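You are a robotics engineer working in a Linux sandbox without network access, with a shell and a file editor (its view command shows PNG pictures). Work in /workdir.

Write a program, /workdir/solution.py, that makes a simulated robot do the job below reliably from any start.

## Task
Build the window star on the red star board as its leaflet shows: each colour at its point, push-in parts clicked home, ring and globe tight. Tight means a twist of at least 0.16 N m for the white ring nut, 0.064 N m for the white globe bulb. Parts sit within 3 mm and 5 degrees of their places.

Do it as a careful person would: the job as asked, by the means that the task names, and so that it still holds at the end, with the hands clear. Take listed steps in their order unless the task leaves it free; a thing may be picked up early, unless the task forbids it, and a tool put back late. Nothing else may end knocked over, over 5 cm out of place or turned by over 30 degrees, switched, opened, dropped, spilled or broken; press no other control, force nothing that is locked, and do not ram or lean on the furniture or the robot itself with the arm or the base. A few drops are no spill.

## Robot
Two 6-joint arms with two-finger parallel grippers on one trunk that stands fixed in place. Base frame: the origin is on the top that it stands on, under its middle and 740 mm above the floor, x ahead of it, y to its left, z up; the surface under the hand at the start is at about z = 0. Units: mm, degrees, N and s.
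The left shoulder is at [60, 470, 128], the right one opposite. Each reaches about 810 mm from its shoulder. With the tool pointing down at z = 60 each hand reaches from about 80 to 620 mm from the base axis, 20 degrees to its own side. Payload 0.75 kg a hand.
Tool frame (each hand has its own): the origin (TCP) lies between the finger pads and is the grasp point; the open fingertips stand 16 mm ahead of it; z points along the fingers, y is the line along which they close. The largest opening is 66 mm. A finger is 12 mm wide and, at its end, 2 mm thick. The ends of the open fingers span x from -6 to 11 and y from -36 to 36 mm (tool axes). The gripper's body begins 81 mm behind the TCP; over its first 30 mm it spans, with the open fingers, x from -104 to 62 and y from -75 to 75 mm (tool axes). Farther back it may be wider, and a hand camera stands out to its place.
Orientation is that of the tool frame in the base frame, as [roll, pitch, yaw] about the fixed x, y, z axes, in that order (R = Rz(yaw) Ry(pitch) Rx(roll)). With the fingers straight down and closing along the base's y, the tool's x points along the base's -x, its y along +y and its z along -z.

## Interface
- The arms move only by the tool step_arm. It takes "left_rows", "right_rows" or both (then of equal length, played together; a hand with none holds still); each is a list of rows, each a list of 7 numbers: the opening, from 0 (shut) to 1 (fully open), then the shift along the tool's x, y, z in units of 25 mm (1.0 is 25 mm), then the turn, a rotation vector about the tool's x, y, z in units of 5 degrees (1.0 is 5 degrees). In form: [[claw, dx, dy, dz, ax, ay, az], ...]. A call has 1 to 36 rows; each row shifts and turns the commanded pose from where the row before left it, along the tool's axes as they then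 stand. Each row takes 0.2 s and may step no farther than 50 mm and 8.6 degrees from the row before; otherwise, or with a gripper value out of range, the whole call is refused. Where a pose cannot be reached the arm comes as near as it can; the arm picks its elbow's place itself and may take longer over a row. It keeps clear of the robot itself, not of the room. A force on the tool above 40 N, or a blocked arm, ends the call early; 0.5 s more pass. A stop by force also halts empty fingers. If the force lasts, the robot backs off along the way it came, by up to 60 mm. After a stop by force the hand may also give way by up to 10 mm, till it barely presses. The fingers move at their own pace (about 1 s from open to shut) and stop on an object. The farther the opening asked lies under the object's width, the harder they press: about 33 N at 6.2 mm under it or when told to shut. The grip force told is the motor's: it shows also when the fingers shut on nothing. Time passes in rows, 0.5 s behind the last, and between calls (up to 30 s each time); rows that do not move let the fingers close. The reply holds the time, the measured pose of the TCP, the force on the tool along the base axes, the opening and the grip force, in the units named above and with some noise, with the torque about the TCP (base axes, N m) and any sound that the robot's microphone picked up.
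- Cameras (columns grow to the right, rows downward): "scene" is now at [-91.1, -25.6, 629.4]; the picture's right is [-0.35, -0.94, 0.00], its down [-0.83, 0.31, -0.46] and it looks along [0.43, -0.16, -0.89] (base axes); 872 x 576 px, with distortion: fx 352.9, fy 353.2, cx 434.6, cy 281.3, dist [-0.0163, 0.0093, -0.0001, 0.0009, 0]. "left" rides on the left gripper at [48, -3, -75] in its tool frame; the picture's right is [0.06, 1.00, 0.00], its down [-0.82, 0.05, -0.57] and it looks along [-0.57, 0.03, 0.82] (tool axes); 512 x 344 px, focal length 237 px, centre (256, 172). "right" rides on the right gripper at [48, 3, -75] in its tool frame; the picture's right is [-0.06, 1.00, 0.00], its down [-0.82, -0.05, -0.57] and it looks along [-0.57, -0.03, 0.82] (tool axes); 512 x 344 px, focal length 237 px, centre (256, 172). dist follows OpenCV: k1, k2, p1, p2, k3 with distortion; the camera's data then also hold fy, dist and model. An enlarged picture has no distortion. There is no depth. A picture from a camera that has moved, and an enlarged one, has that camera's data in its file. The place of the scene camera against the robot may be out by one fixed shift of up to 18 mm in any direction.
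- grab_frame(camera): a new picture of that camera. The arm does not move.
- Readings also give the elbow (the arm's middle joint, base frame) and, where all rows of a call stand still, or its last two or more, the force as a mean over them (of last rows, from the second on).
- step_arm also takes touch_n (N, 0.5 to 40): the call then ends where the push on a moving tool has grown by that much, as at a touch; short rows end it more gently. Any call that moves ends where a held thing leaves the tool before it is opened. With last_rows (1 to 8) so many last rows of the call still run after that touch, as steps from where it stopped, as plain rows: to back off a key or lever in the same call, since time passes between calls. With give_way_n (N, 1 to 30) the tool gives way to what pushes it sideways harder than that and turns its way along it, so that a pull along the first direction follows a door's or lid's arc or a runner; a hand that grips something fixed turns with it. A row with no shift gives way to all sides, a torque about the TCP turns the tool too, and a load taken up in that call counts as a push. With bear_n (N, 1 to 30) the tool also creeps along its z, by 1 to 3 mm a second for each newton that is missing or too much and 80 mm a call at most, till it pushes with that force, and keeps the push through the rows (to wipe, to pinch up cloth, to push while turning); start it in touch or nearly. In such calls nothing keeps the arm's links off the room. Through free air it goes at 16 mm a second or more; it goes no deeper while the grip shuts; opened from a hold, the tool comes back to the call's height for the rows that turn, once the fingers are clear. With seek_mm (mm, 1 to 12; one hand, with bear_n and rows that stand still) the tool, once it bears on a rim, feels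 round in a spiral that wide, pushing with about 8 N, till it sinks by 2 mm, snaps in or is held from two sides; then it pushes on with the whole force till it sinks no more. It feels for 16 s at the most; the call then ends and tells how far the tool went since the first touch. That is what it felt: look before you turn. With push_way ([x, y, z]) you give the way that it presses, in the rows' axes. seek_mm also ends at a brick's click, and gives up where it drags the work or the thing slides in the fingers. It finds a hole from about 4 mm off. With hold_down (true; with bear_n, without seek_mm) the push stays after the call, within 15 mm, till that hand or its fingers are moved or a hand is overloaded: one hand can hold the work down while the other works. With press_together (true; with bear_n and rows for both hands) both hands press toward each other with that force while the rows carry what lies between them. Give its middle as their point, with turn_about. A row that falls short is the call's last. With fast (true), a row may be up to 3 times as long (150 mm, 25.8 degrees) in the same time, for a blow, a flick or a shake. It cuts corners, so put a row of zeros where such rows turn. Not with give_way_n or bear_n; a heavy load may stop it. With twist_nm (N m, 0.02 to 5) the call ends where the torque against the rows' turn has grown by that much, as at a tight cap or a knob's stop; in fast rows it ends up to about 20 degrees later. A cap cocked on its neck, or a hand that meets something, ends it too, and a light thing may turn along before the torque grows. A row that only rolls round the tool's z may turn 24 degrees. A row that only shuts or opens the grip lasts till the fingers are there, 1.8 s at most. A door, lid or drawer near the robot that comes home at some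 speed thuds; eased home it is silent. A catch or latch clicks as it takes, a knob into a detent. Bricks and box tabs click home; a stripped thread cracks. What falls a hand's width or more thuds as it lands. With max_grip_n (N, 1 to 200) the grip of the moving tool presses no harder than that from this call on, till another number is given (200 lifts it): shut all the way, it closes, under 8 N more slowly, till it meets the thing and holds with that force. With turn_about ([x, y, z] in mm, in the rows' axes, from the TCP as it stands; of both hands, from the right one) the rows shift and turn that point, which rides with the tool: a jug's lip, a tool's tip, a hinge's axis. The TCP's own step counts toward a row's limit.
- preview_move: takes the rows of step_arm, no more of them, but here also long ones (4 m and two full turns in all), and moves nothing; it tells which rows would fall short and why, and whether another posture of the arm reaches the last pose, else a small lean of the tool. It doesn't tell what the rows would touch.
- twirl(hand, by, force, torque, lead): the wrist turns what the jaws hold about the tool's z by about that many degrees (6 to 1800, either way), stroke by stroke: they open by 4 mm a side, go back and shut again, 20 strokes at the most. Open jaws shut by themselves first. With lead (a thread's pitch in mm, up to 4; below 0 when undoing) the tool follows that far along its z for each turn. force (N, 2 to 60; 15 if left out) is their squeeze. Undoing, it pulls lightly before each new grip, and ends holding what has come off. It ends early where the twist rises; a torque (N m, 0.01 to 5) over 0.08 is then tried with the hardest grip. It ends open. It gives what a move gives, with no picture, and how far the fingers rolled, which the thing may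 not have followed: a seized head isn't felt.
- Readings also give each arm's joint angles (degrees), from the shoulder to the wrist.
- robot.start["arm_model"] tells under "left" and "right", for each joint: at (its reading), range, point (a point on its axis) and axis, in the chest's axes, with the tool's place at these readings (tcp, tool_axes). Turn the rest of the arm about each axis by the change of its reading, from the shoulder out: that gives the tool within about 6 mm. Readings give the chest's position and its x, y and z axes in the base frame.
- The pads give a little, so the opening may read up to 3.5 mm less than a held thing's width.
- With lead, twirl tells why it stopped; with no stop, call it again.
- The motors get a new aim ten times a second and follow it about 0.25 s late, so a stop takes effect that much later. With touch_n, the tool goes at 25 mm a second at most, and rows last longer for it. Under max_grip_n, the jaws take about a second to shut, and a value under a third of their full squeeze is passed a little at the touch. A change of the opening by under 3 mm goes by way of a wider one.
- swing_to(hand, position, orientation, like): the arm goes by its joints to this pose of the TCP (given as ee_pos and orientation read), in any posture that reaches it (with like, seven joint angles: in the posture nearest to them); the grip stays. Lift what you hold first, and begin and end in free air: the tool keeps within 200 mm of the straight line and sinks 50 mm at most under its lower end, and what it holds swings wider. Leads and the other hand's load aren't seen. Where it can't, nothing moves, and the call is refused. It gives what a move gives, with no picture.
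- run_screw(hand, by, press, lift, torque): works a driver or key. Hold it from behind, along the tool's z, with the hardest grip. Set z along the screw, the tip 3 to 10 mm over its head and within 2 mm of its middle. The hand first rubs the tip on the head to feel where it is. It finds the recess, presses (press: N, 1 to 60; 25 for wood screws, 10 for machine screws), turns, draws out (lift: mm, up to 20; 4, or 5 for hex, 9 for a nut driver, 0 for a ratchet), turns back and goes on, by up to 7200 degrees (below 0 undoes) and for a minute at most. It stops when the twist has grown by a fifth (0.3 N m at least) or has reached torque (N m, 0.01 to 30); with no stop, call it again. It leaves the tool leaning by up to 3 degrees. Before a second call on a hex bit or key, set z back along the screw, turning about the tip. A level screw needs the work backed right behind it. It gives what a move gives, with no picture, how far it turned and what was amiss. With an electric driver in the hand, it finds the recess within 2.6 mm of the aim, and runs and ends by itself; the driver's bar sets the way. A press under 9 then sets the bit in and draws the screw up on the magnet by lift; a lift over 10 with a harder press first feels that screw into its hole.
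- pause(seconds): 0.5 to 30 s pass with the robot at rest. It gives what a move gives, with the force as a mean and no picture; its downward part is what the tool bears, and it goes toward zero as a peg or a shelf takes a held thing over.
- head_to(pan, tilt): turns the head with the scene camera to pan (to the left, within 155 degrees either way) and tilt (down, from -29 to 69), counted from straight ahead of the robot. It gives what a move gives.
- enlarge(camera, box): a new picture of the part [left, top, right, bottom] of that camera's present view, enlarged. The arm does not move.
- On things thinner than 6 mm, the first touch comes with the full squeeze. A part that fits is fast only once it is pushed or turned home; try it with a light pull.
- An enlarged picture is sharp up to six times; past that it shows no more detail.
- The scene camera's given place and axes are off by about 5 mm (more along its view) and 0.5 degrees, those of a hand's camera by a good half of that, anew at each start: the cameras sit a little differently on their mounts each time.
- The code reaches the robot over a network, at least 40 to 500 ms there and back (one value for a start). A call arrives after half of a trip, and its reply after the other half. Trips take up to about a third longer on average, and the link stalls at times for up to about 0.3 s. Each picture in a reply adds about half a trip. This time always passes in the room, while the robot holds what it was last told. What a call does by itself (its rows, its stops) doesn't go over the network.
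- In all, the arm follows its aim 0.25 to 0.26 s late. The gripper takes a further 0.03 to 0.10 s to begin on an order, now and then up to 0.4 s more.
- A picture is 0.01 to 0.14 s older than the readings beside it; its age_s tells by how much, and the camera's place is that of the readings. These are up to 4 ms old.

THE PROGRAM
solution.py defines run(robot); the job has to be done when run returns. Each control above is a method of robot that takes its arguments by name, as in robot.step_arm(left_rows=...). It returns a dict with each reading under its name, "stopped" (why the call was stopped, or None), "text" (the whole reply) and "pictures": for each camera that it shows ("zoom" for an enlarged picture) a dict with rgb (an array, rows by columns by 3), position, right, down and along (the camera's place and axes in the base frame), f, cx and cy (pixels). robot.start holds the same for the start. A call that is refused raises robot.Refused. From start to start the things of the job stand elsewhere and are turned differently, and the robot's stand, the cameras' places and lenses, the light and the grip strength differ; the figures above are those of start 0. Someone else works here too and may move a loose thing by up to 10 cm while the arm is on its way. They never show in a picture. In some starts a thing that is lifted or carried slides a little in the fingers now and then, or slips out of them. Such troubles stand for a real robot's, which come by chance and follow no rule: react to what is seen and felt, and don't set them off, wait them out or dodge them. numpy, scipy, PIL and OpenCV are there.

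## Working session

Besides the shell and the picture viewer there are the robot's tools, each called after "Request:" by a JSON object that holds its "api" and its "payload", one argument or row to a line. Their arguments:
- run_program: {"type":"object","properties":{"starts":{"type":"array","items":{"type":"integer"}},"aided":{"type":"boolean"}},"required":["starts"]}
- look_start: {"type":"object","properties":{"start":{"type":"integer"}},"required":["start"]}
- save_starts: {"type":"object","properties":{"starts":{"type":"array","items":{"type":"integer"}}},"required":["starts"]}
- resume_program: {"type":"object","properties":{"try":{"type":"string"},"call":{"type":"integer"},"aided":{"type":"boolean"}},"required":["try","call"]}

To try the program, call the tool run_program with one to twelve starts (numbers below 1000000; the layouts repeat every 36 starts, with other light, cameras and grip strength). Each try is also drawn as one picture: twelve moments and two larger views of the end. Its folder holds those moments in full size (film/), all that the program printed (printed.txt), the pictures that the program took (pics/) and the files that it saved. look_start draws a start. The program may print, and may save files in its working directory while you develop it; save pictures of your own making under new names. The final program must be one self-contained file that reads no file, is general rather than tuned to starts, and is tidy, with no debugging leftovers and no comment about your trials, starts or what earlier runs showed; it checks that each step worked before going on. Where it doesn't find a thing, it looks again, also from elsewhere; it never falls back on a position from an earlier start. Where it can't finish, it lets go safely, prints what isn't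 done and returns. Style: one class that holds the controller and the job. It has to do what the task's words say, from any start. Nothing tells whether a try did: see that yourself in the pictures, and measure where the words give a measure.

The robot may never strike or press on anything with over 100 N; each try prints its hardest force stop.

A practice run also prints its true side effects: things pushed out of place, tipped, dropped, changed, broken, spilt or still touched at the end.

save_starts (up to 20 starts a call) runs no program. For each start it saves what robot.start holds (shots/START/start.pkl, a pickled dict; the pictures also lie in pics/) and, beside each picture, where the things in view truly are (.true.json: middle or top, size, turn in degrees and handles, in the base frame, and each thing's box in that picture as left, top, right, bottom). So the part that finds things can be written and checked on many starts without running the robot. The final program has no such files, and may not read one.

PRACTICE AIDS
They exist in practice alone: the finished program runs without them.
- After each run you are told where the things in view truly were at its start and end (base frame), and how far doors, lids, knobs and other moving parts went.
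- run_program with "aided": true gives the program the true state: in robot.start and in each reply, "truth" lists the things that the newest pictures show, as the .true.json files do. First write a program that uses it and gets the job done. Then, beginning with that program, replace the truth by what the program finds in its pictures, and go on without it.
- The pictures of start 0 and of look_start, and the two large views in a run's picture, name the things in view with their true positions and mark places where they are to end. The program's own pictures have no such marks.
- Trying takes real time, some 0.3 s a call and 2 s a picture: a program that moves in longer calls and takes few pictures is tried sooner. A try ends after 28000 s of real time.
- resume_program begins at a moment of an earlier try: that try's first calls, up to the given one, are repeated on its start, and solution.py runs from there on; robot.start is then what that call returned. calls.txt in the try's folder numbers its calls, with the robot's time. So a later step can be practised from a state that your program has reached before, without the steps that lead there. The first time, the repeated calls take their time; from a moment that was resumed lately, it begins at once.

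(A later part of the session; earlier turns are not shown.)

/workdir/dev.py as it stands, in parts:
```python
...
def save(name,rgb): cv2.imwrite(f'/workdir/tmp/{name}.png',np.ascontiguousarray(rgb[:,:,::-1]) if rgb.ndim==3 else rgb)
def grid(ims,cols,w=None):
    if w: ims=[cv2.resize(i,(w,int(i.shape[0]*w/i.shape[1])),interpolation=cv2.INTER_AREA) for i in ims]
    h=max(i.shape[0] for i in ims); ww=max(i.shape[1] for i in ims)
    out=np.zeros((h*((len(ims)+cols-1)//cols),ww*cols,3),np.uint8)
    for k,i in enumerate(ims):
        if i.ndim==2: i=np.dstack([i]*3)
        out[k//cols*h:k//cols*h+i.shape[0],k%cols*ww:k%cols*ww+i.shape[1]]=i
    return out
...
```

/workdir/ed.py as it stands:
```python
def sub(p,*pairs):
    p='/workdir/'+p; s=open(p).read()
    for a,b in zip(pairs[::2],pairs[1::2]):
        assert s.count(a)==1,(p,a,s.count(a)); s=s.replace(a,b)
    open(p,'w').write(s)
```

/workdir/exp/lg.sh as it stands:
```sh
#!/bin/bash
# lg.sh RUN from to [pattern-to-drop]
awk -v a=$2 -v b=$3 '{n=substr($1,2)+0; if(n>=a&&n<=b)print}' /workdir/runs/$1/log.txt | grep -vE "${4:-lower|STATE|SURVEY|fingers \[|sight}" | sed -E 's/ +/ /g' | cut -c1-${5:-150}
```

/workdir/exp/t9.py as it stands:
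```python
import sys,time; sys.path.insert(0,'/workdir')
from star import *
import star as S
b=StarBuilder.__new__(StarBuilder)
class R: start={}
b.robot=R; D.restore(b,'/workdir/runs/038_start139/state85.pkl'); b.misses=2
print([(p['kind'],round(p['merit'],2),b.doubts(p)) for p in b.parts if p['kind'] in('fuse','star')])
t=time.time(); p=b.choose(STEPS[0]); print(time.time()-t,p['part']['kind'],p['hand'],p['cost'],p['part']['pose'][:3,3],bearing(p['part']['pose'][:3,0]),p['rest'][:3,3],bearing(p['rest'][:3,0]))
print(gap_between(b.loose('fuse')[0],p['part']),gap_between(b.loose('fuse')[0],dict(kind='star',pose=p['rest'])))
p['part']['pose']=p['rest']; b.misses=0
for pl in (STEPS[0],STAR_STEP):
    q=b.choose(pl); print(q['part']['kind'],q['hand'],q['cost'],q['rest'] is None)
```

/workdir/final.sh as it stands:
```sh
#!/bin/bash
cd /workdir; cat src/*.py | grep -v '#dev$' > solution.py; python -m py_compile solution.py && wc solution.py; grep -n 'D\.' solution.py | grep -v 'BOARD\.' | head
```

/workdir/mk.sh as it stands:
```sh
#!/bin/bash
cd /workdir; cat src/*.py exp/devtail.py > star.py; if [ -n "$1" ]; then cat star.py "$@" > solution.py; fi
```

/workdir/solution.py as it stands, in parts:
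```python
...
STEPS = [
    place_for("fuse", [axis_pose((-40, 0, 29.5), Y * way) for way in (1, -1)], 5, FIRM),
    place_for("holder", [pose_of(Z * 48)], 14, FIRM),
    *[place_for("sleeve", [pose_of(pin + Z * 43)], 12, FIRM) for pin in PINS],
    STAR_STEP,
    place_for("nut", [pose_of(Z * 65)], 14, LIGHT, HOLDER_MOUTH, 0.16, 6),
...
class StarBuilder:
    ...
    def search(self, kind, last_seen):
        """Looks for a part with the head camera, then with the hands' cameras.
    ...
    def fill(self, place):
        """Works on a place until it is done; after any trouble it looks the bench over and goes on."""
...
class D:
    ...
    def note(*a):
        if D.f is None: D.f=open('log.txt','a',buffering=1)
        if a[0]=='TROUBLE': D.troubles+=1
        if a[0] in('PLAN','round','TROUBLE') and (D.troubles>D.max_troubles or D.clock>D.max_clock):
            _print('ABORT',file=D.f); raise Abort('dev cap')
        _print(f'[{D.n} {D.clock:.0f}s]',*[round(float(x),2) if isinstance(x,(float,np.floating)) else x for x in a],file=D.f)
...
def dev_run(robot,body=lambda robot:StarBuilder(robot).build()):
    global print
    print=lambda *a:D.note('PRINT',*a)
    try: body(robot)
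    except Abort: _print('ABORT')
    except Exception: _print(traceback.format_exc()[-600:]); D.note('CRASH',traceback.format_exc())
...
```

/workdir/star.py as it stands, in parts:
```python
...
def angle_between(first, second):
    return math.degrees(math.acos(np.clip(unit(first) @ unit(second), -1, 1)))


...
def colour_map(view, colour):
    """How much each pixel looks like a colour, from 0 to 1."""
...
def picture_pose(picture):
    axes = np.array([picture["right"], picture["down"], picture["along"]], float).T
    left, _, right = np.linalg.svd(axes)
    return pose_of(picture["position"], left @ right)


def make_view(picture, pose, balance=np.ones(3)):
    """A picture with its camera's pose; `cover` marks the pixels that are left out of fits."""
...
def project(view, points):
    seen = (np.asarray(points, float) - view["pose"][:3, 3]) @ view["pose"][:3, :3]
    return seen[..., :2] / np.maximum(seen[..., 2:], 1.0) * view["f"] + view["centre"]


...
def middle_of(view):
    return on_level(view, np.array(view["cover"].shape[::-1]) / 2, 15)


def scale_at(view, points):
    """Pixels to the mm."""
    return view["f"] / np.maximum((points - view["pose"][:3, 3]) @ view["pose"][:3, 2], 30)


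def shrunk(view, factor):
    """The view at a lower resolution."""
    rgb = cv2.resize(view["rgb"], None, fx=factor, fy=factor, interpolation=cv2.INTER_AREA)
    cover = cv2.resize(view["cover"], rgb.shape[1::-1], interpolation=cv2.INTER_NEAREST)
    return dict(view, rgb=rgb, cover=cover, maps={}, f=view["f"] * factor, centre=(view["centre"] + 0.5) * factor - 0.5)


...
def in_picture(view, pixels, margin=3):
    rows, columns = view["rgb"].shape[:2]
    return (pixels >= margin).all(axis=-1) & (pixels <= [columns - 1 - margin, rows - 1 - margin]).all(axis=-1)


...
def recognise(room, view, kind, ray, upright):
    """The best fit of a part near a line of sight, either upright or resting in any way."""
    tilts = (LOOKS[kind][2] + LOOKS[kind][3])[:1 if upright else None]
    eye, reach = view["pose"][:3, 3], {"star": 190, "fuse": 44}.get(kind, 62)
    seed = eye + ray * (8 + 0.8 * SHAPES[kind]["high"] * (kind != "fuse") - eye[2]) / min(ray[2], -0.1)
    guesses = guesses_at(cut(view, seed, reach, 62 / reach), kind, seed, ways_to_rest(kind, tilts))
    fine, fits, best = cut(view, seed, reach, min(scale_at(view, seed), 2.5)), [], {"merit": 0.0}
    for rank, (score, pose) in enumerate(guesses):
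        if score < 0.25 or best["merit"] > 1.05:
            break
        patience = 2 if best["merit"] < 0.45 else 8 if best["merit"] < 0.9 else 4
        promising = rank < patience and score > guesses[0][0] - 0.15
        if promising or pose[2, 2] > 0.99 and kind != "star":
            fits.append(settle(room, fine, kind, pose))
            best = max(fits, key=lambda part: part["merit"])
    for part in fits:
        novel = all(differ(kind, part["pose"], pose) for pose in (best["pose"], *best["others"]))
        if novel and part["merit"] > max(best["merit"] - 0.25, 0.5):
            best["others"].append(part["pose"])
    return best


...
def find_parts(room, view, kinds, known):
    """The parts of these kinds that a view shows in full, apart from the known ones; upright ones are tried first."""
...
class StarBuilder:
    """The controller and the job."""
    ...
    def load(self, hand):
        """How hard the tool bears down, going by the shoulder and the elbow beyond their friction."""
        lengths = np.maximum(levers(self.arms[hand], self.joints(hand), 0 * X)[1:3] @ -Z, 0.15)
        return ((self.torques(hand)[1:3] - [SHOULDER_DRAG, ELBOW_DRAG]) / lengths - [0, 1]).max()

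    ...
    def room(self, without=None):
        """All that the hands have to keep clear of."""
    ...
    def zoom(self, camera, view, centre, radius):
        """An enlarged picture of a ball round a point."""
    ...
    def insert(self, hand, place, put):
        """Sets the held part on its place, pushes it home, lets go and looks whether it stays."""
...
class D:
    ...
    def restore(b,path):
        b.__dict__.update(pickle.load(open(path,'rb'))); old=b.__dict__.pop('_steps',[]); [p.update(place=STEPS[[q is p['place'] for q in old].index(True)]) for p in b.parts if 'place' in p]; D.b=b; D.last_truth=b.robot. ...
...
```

View /workdir/tmp/a.png

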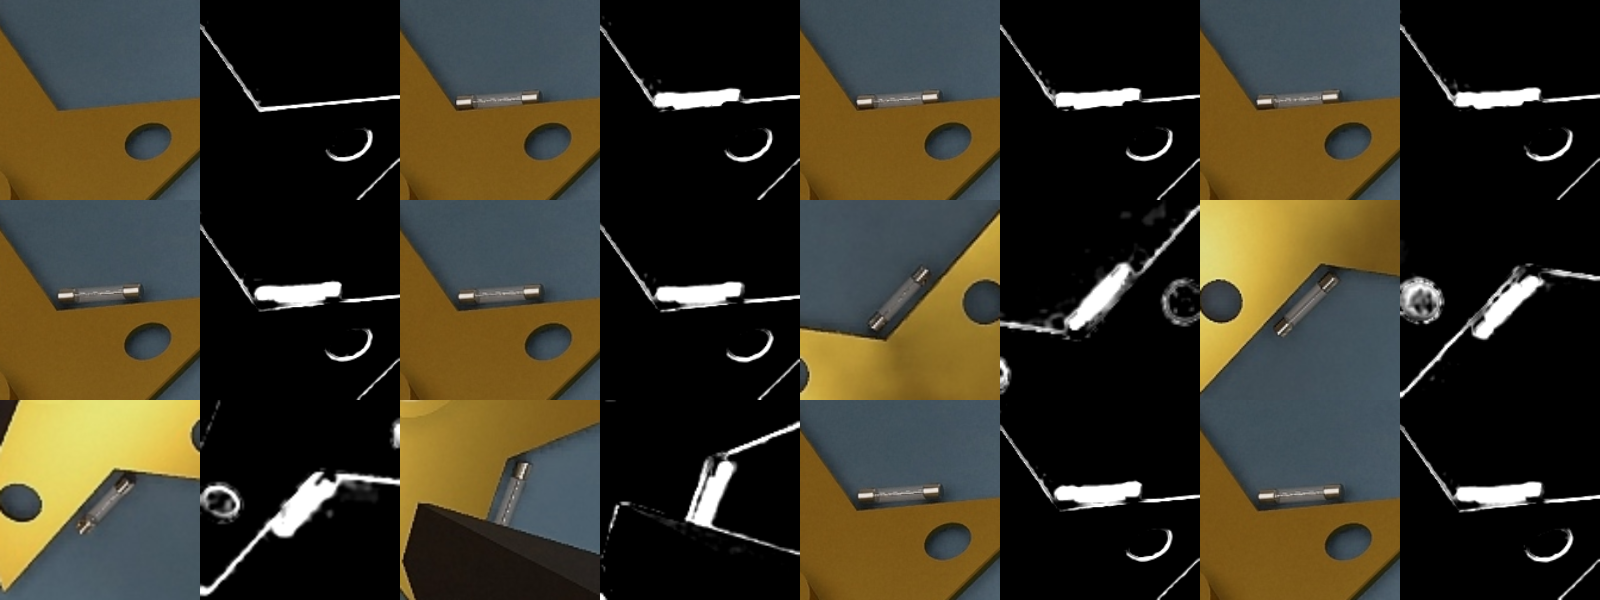

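```bash
cd /workdir; ls runs/038_start139/pics | sed -n 60,90p | tr '\n' ' '; cat exp/rp.py; cat exp/t3.py; grep SURVEY runs/038_start139/log.txt | sed -n 4p | cut -c1-900
```

```text
066_zoom.png 067_zoom.json 067_zoom.png 069_zoom.json 069_zoom.png 070_zoom.json 070_zoom.png 071_zoom.json 071_zoom.png 072_zoom.json 072_zoom.png 076_zoom.json 076_zoom.png 094_zoom.json 094_zoom.png 095_zoom.json 095_zoom.png 096_zoom.json 096_zoom.png 097_zoom.json 097_zoom.png 098_zoom.json 098_zoom.png 100_zoom.json 100_zoom.png 101_zoom.json 101_zoom.png 102_zoom.json 102_zoom.png 103_zoom.json 103_zoom.png # replay find_board + survey from a try's saved pictures
import sys; sys.path[:0]=['/workdir','/workdir/tmp']
from dev import *
import star as S, time
def quiet(M):
    M.D.note=M.D.parts=M.D.call=M.D.state=lambda *a:None; M.D.dump=lambda *a,**k:None
class Fake:
    Refused=KeyError
    def __init__(s,run):
        s.start=pickle.load(open('/workdir/shots/0/start.pkl','rb')); s.dir=f"/workdir/runs/{run.replace('.','_start')}/pics"
        s.Z=[]
        for f in glob.glob(s.dir+'/*zoom.json'):
            j=json.load(open(f))
            if j['position'][2]>550: s.Z.append((int(os.path.basename(f).split('_')[0]),j,f))
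        s.Z.sort(key=lambda z:z[0]); s.lo=0; s.hi=s.Z[0][0]
        for n,_,_ in s.Z:
            if n==s.hi+1: s.hi=n
        s.over=load(sorted(glob.glob(s.dir+'/00[1-9]_scene.png'))[0])
    def head_to(s,**k): return {}
    def grab_frame(s,camera): return {'pictures':{'scene':s.over}}
    def enlarge(s,camera,box):
        o=s.over; d=camR(o)@[((box[0]+box[2])/2-o['cx'])/o['f'],((box[1]+box[3])/2-o['cy'])/o['f'],1]; f=o['f']*872/(box[2]-box[0])
        n,j,fn=min((z for z in s.Z if s.lo<=z[0]<=s.hi),key=lambda z:S.angle_between(d,camR(z[1])@[(436-z[1]['cx'])/z[1]['f'],(288-z[1]['cy'])/z[1]['f'],1])+3*abs(np.log(z[1]['f']/f)))
        s.last=n; return {'pictures':{'zoom':load(fn.replace('.json','.png'))}}
def builder(run,M=S,survey=True):
    quiet(M); b=M.StarBuilder(Fake(run)); b.park=lambda h:None; b.find_board()
    off=b.board[:3,3]-[373.3,-84.7 if b.board[1,3]>-112 else -134.7,0]
    for a in b.arms.values(): a['errors'][9:12]=off
    if survey: b.survey()
    return b
def show(b): return '; '.join(f"{p['kind']} {p['pose'][:3,3].round().astype(int)} m{p['merit']:.2f} t{S.angle_between(S.Z,p['pose'][:3,2]):.0f}{'+'*len(p['others'])}" for p in b.parts)
if __name__=='__main__':
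    for r in sys.argv[1:]: print(r,show(builder(r)),flush=True)
# replay a survey from its tile dumps with old and new code
import sys; sys.path[:0]=['/workdir','/workdir/exp','/workdir/tmp']
from dev import *
import star as S, star_old as O, re
class R: start={}
def replay(M,r,k):
    st=sorted(int(re.findall(r'\[(\d+)',l)[0]) for l in open(r+'/log.txt') if 'STATE survey' in l); n=st[k]; lo=st[k-1] if k else 0
    b=M.StarBuilder.__new__(M.StarBuilder); b.robot=R; M.D.restore(b,f'{r}/state{n}.pkl')
    M.D.note=M.D.parts=lambda *a:None; M.D.dump=lambda *a,**k:None
    V=[undump(f)['view'] for f in sorted(glob.glob(r+'/v*tile.pkl')) if lo<int(os.path.basename(f)[1:5])<=n]
    last=V[-1]; b.park=lambda h:None; b.scene_view=lambda *a:V.pop(0) if V else last
    b.survey(); return b
if __name__=='__main__':
  for spec in sys.argv[1:]:
    r,k=spec.split(':'); r='runs/'+r.replace('.','_start')
    f=lambda b:{(p['kind'],tuple(int(x) for x in p['pose'][:3,3].round()),round(float(p['merit']),1),len(p['others'])) for p in b.parts if not p['placed']}
    a,b=f(replay(O,r,int(k))),f(replay(S,r,int(k))); print(spec,len(a),len(b),'old',a-b,'new',b-a,flush=True)
[85 135s] SURVEY 19 orange [ 287 -487   38] m1.27 t0; yellow [ 435 -366   38] m1.26 t0; blue [ 432 -329   38] m1.25 t0; purple [ 268 -371   38] m1.25 t0; holder [ 332 -327   36] m1.24 t0; sleeve [201 -83  20] m1.20 t0; red [ 450 -271   38] m1.19 t0; star [405 221  11] m1.17 t0; sleeve [ 203 -226   20] m1.16 t0; sleeve [ 194 -441   20] m1.13 t0; sleeve [ 214 -163   20] m1.13 t0; cup [ 199 -302    7] m1.12 t0; sleeve [ 219 -375   20] m1.11 t0; cup [ 272 -550    7] m1.10 t0; cup [ 374 -446   18] m1.07 t0; cup [ 379 -558    7] m1.05 t0; globe [ 268 -286   41] m1.04 t0; nut [ 496 -539   13] m1.02 t20; cup [ 368 -246   18] m0.99 t0
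```

```bash
cd /workdir; cat > exp/t11.py <<'EOF'
import sys,time; sys.path.insert(0,'/workdir')
from dev import *
from star import *
import star as S
b=StarBuilder.__new__(StarBuilder)
class R: start={}
b.robot=R; run='/workdir/runs/038_start139'; D.restore(b,run+'/state85.pkl')
P=np.array([453,170,14.]); ims=[]
for f in sorted(glob.glob(run+'/pics/*zoom.png'),key=lambda f:int(os.path.basename(f).split('_')[0])):
    p=load(f)
    if p['position'][2]<550 or p['f']<1200: continue
    v=make_view(p,b.scene_fix@picture_pose(p),b.balance['scene'])
    if not in_picture(v,project(v,P),20): continue
    D.seen.clear(); seen=find_parts(b.room(),v,['fuse'],b.parts)
    near=[(round(float(s[3]['merit']),2),s[3].get('pose',np.eye(4))[:3,3].round()) for s in D.seen if np.linalg.norm(s[2]-P)<30]
    print(f[-12:],len(D.seen),near)
    if len(ims)<3: sm=shrunk(v,0.8/scale_at(v,middle_of(v))); ims.append((colour_map(sm,'glass')*255).astype(np.uint8))
    if int(os.path.basename(f).split('_')[0])>330: break
save('a',grid(ims,3))
EOF
cd tmp; python ../exp/t11.py
```

```text
016_zoom.png 25 []
041_zoom.png 24 [(0.88, array([454., 170.,  14.])), (0.88, array([454., 170.,  14.]))]
069_zoom.png 28 [(0.94, array([454., 170.,  14.])), (0.45, array([447., 170.,  22.]))]
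071_zoom.png 14 [(0.88, array([454., 170.,  14.])), (0.88, array([454., 170.,  14.]))]
100_zoom.png 22 [(0.8, array([457., 170.,  14.])), (0.19, array([448., 160.,  23.]))]
102_zoom.png 14 [(0.79, array([457., 170.,  14.])), (0.05, array([451., 168.,  21.]))]
174_zoom.png 16 [(0.79, array([457., 170.,  14.])), (0.2, array([449., 161.,  22.]))]
176_zoom.png 10 [(0.81, array([457., 170.,  14.])), (0.05, array([450., 167.,  21.]))]
233_zoom.png 20 [(0.79, array([457., 170.,  14.])), (0.19, array([449., 161.,  22.]))]
235_zoom.png 12 [(0.8, array([457., 170.,  14.])), (0.06, array([450., 168.,  22.]))]
257_zoom.png 26 [(0.78, array([457., 170.,  14.])), (0.19, array([450., 163.,  21.]))]
259_zoom.png 14 [(0.76, array([457., 170.,  14.])), (0.06, array([450., 166.,  21.]))]
316_zoom.png 22 [(0.79, array([457., 170.,  14.])), (0.2, array([451., 163.,  21.]))]
318_zoom.png 14 [(0.76, array([457., 170.,  14.])), (0.04, array([450., 166.,  22.]))]
378_zoom.png 28 [(0.88, array([454., 170.,  14.])), (0.13, array([447., 169.,  22.]))]
```

View /workdir/tmp/a.png

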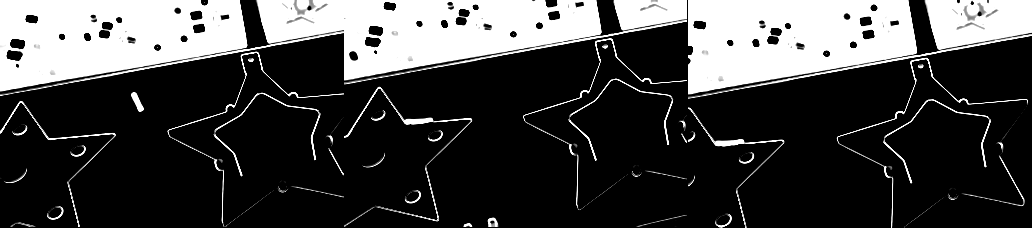

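```bash
cd /workdir; cp star.py tmp/star_old.py; python - <<'EOF'
from ed import sub
sub('src/fb_find.py','''    for rank, (score, pose) in enumerate(guesses):''','''    usual = next(pose for _, pose in guesses if round(angle_between(Z, pose[:3, 2])) == tilts[0])
    for rank, (score, pose) in enumerate(guesses):''',
'''        if promising or pose[2, 2] > 0.99 and kind != "star":''','''        if promising or pose is usual:''')
EOF
./mk.sh; ls star_old.py 2>/dev/null; (timeout 550 python exp/t3.py 038.139:3 038.139:4 038.142:0 038.142:1 038.142:2 $(for s in 132 133 134 135 136 137 138 140 141 143; do echo 038.$s:0; done) > tmp/r1.txt 2>&1 &  timeout 550 python exp/t3.py 033.115:0 033.115:1 035.43:0 033.112:0 $(for s in $(seq 120 131); do echo 037.$s:0; done) > tmp/r2.txt 2>&1; wait); cat tmp/r1.txt tmp/r2.txt | cut -c1-200
```

```text
038.139:3 19 20 old set() new {('fuse', (457, 170, 14), 0.6, 0)}
038.139:4 19 20 old set() new {('fuse', (457, 170, 14), 0.6, 0)}
038.142:0 19 19 old set() new set()
038.142:1 19 19 old set() new set()
038.142:2 19 19 old set() new set()
038.132:0 20 20 old set() new set()
038.133:0 20 20 old set() new set()
038.134:0 20 20 old set() new set()
038.135:0 20 20 old set() new set()
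038.136:0 20 20 old set() new set()
038.137:0 20 20 old set() new set()
038.138:0 19 19 old set() new set()
038.140:0 20 20 old set() new set()
038.141:0 20 20 old set() new set()
038.143:0 20 20 old set() new set()
033.115:0 20 20 old set() new set()
033.115:1 20 20 old set() new set()
035.43:0 20 20 old set() new set()
033.112:0 20 20 old set() new set()
037.120:0 20 20 old set() new set()
037.121:0 20 20 old set() new set()
037.122:0 20 20 old set() new set()
037.123:0 20 20 old set() new set()
037.124:0 20 20 old set() new set()
037.125:0 20 20 old set() new set()
037.126:0 20 20 old set() new set()
037.127:0 19 19 old set() new set()
037.128:0 20 20 old set() new set()
037.129:0 20 20 old set() new set()
037.130:0 20 20 old set() new set()
037.131:0 19 20 old set() new {('fuse', (249, 203, 14), 0.9, 0)}
```

```bash
cd /workdir; sed -i 's/state85/state56/' exp/t9.py; cd tmp; python ../exp/t9.py
```

```text
[('star', np.float64(1.15), np.int64(0)), ('fuse', np.float64(0.88), np.int64(1))]
3.345287322998047 star left 6.195721060388271 [405.2  220.82  11.28] -0.4806135076537318 [354.07 235.61  11.  ] 11.519214273959072
-0.4892847354822143 36.32548143091058
fuse left 11.618535961433777 True
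star left 7.1852620064218105 True
```

```bash
cd /workdir; cat > exp/res3.py <<'EOF'
def body(robot):
    b=StarBuilder.__new__(StarBuilder); b.robot=robot; D.restore(b,'/workdir/runs/038_start139/state85.pkl'); b.misses=2
    D.max_clock=900
    b.search('fuse',b.last_seen)
    for place in STEPS[:8]: b.fill(place)
    D.note('END',dict(b.heard))
def run(robot): dev_run(robot,body)
EOF
./mk.sh exp/res3.py; python -m py_compile solution.py
```

```text
(no output)
```

Request:
{"api": "resume_program", "payload": {
  "try": "038_start139",
  "call": 85
}}

```text
start 139: the program ran to its end; ended at 564 s after 315 calls; force stops 0; side effects: none; picture: runs/039_start139/film.png
truly, at the start (base frame, mm): gold star middle [404.0, 210.0, 19.0], turned -90.0 degrees; silver reflector cup middle [267.0, -560.0, 7.0], turned -149.0 degrees; silver reflector cup middle [373.0, -567.0, 7.0], turned -170.0 degrees; silver reflector cup middle [192.0, -313.0, 7.0], turned 163.0 degrees; silver reflector cup middle [367.0, -455.0, 18.0], turned 81.0 degrees; silver reflector cup middle [360.0, -256.0, 18.0], turned 54.0 degrees; glass fuse middle [472.0, 67.0, 14.0], turned -165.0 degrees; white lamp holder middle [325.0, -337.0, 36.0], turned 98.0 degrees; white ring nut middle [490.0, -547.0, 13.0], turned 15.0 degrees; white globe bulb middle [261.0, -297.0, 41.0], turned 13.0 degrees; green lamp sleeve middle [192.0, -95.0, 20.0], turned -45.0 degrees; yellow push-in bulb middle [428.0, -375.0, 38.0], turned -98.0 degrees; green lamp sleeve middle [213.0, -386.0, 20.0], turned -43.0 degrees; red push-in bulb middle [442.0, -280.0, 38.0], turned 109.0 degrees; green lamp sleeve middle [206.0, -174.0, 20.0], turned -77.0 degrees; blue push-in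 bulb middle [425.0, -338.0, 38.0], turned 63.0 degrees
truly, at the end (base frame, mm): gold star middle [363.0, -91.0, 45.0], turned 126.0 degrees; silver reflector cup middle [267.0, -560.0, 7.0], turned -149.0 degrees; silver reflector cup middle [373.0, -567.0, 7.0], turned -170.0 degrees; silver reflector cup middle [192.0, -313.0, 7.0], turned 163.0 degrees; silver reflector cup middle [367.0, -455.0, 18.0], turned 81.0 degrees; silver reflector cup middle [360.0, -256.0, 18.0], turned 54.0 degrees; white lamp holder middle [373.0, -84.0, 48.0], turned 133.0 degrees; white ring nut middle [490.0, -547.0, 13.0], turned 15.0 degrees; white globe bulb middle [261.0, -297.0, 41.0], turned 13.0 degrees; green lamp sleeve middle [445.0, -85.0, 43.0], turned -71.0 degrees; yellow push-in bulb middle [428.0, -375.0, 38.0], turned -98.0 degrees; green lamp sleeve middle [315.0, -127.0, 43.0], turned -9.0 degrees; red push-in bulb middle [442.0, -280.0, 38.0], turned 109.0 degrees; blue push-in bulb middle [425.0, -338.0, 38.0], turned 63.0 degrees; green lamp sleeve middle [395.0, -153.0, 43.0], turned -44.0 degrees; orange push-in bulb middle [282.0, -497.0, 38.0], turned -39.0 degrees
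```

```bash
cd /workdir; python exp/sumlog.py 039 139; exp/lg.sh 039_start139 85 190 "lower|STATE|SURVEY|fingers \[|sight|push" 150; echo; exp/lg.sh 038_start137 611 668 "lower|STATE|SURVEY|fingers \[|sight" 110; exp/lg.sh 038_start138 19 45 "lower|STATE|SURVEY|fingers \[|sight" 150
```

```text
139: @98 star(6 t0/0/0 >) @123 fuse(12 t90/20/20) p-0! | END 563s
[98 0s] follow [ 0.04 -0.15 0.37 0.02 -0.19 0.02] 0.96 0.62
[98 0s] PLAN star left 6.19 [405.22 220.8 11.27] tilts 0 0 0 open 58 rest [354.07 235.61 11. ] merit 1.17 0
[100 179s] look star [-1.41 -0.57 0.51 -0.01 0.05 0.02] 0.71 
[107 187s] last [-0.68 0.9 -1.42] -0.45
[108 188s] last [0.53 0.27 0.98] -0.4
[110 191s] grip 40.3 [-0.42 0.01 -1.08 -0.04 -0.22 0.51] 
[123 207s] PLAN fuse left 11.64 [456.84 169.71 14.21] tilts 90 20 20 open 22 rest None merit 0.72 0
[125 211s] look fuse [-1.76 -0.43 0.01 -0.02 0. 0.7 ] 0.81 
[131 218s] last [-0.19 0.42 -1.53] 3.6
[132 220s] last [-0.34 0.33 -1.55] 5.88
[135 224s] grip 4.9 [-1.41 -0. 1.9 -0.36 -0.2 -0.04] 
[139 229s] held [ 0.6 0.08 0.06 -0.01 0. 0.03] 0.69 
[148 239s] > step_arm {'heard': 'snap'} 
[148 239s] PRESSED fuse 0 -0.23 1
[151 243s] PLAN holder right 0.26 [ 331.95 -326.85 36. ] tilts 0 0 0 open 44 rest None merit 1.24 0
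[162 267s] look holder [-0.84 -0.35 1.35 0.13 -0.04 -0. ] 0.85 
[168 274s] last [ 0.63 0.22 -0.03] -0.43
[170 278s] grip 26.6 [-0.41 0.01 -0.38 0.14 0.03 -0.12] 
[174 282s] held [ 0.15 -0. 0.39 -0.02 0. -0.01] 0.64 

[611 940s] look cup [ 0.51 0.12 1.37 0.2 0.06 -0. ] 0.85 
[611 940s] PLAN yellow right 5.84 [ 460.28 -574.78 27. ] tilts 0 35 35 open 34 rest None merit 1.31 0
[614 950s] look yellow [-0.59 0.35 -0.46 -0.16 -0.14 0. ] 1.06 
[621 959s] last [-0.72 -0.26 -1.51] 0.59
[622 960s] last [ 0.99 -0.54 0.6 ] 0.58
[624 964s] grip 16.1 [-0.04 0.02 -1.06 -0.06 0.12 -0.34] 
[627 971s] held [-0.37 0.19 -0.09 -1.65 0.94 1.16] 0.64 
[627 971s] mouth [ 1.73 -0.97 -0.15] 0.57 47.53
[639 988s] push 0.0 [ 2.07 -0.51 13.63] -0.17 
[640 990s] push 0.0 [ 1.41 -0.62 12.44] 1.62 
[641 991s] push 0.0 [ 1.45 -0.15 12.35] 2.55 
[642 992s] push 2.0 [ 0.82 0.37 11.67] 6.22 
[643 993s] push 4.0 [ 0.71 0.41 11.59] 6.94 
[644 994s] push 6.0 [-1.65 0.68 10.19] 10.02 
[645 995s] push 6.0 [-1.85 0.68 10.09] 10.09 
[646 996s] push 10.0 [-5.63 -0.91 -1.6 ] 9.12 
[647 997s] push 8.12 [-3.94 -0.17 -2.62] 16.08 
[648 998s] push 8.12 [-3.79 -0.04 -2.81] 16.97 
[649 1000s] push 12.12 [-3.72 0.09 -3.03] 21.59 
[650 1001s] push 16.12 [-4.83 -0.11 -5.53] 16.52 
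[651 1002s] push 15.52 [ -7.26 -0.81 -14.62] 19.55 
[651 1002s] PRESSED yellow 0 -14.62 0
[655 1007s] look yellow [-0.14 0.29 1.55 0.1 0.19 -0. ] 0.73 
[655 1007s] AGAIN yellow 1
[657 1011s] look yellow [-1.15 0.66 1.25 -0.05 0.29 -0. ] 0.78 
[663 1020s] last [ 0.43 -0.53 1.01] 0.99
[665 1024s] grip 14.2 [-1.81 -0.05 -2.62 -0.5 -0.53 -0.11] 
[666 1025s] push 0.0 [ 0.42 0.35 -0.21] 3.04 
[667 1026s] > step_arm {'heard': 'snap'} 
[667 1026s] push 2.0 [ 0.17 0.09 -1.23] 6.23 
[19 5s] PLAN fuse right 6.5 [305.79 55.27 14.21] tilts 90 0 0 open 22 rest None merit 1.12 0
[27 32s] PRINT glass fuse: out of reach.
[27 32s] TROUBLE fuse out of reach 
[44 39s] follow [ 0.14 -0.14 0.26 0.02 -0.23 0.03] 0.95 0.58
[44 39s] PLAN fuse right 8.07 [305.79 55.24 14.21] tilts 90 20 20 open 22 rest None merit 1.14 0
```

```bash
cd /workdir; ./final.sh; awk 'length>120' solution.py; python -m pyflakes solution.py 2>&1 | head; grep -nE "open\(|pickle|truth|traceback|#dev" solution.py; python - <<'EOF'
import ast,re
s=open('/workdir/solution.py').read(); t=ast.parse(s)
names=[n.name for n in ast.walk(t) if isinstance(n,ast.FunctionDef)]+[x.id for n in t.body if isinstance(n,ast.Assign) for tg in n.targets for x in ast.walk(tg) if isinstance(x,ast.Name)]
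print('unused:',[n for n in names if len(re.findall(r'\b'+n+r'\b',s))<2])
EOF
rm -rf src_040; cp -r src src_040; cp solution.py tmp/final_040.py
```

```text
  2282  14071 115289 solution.py
python3.13: No module named pyflakes
unused: ['__init__']
```

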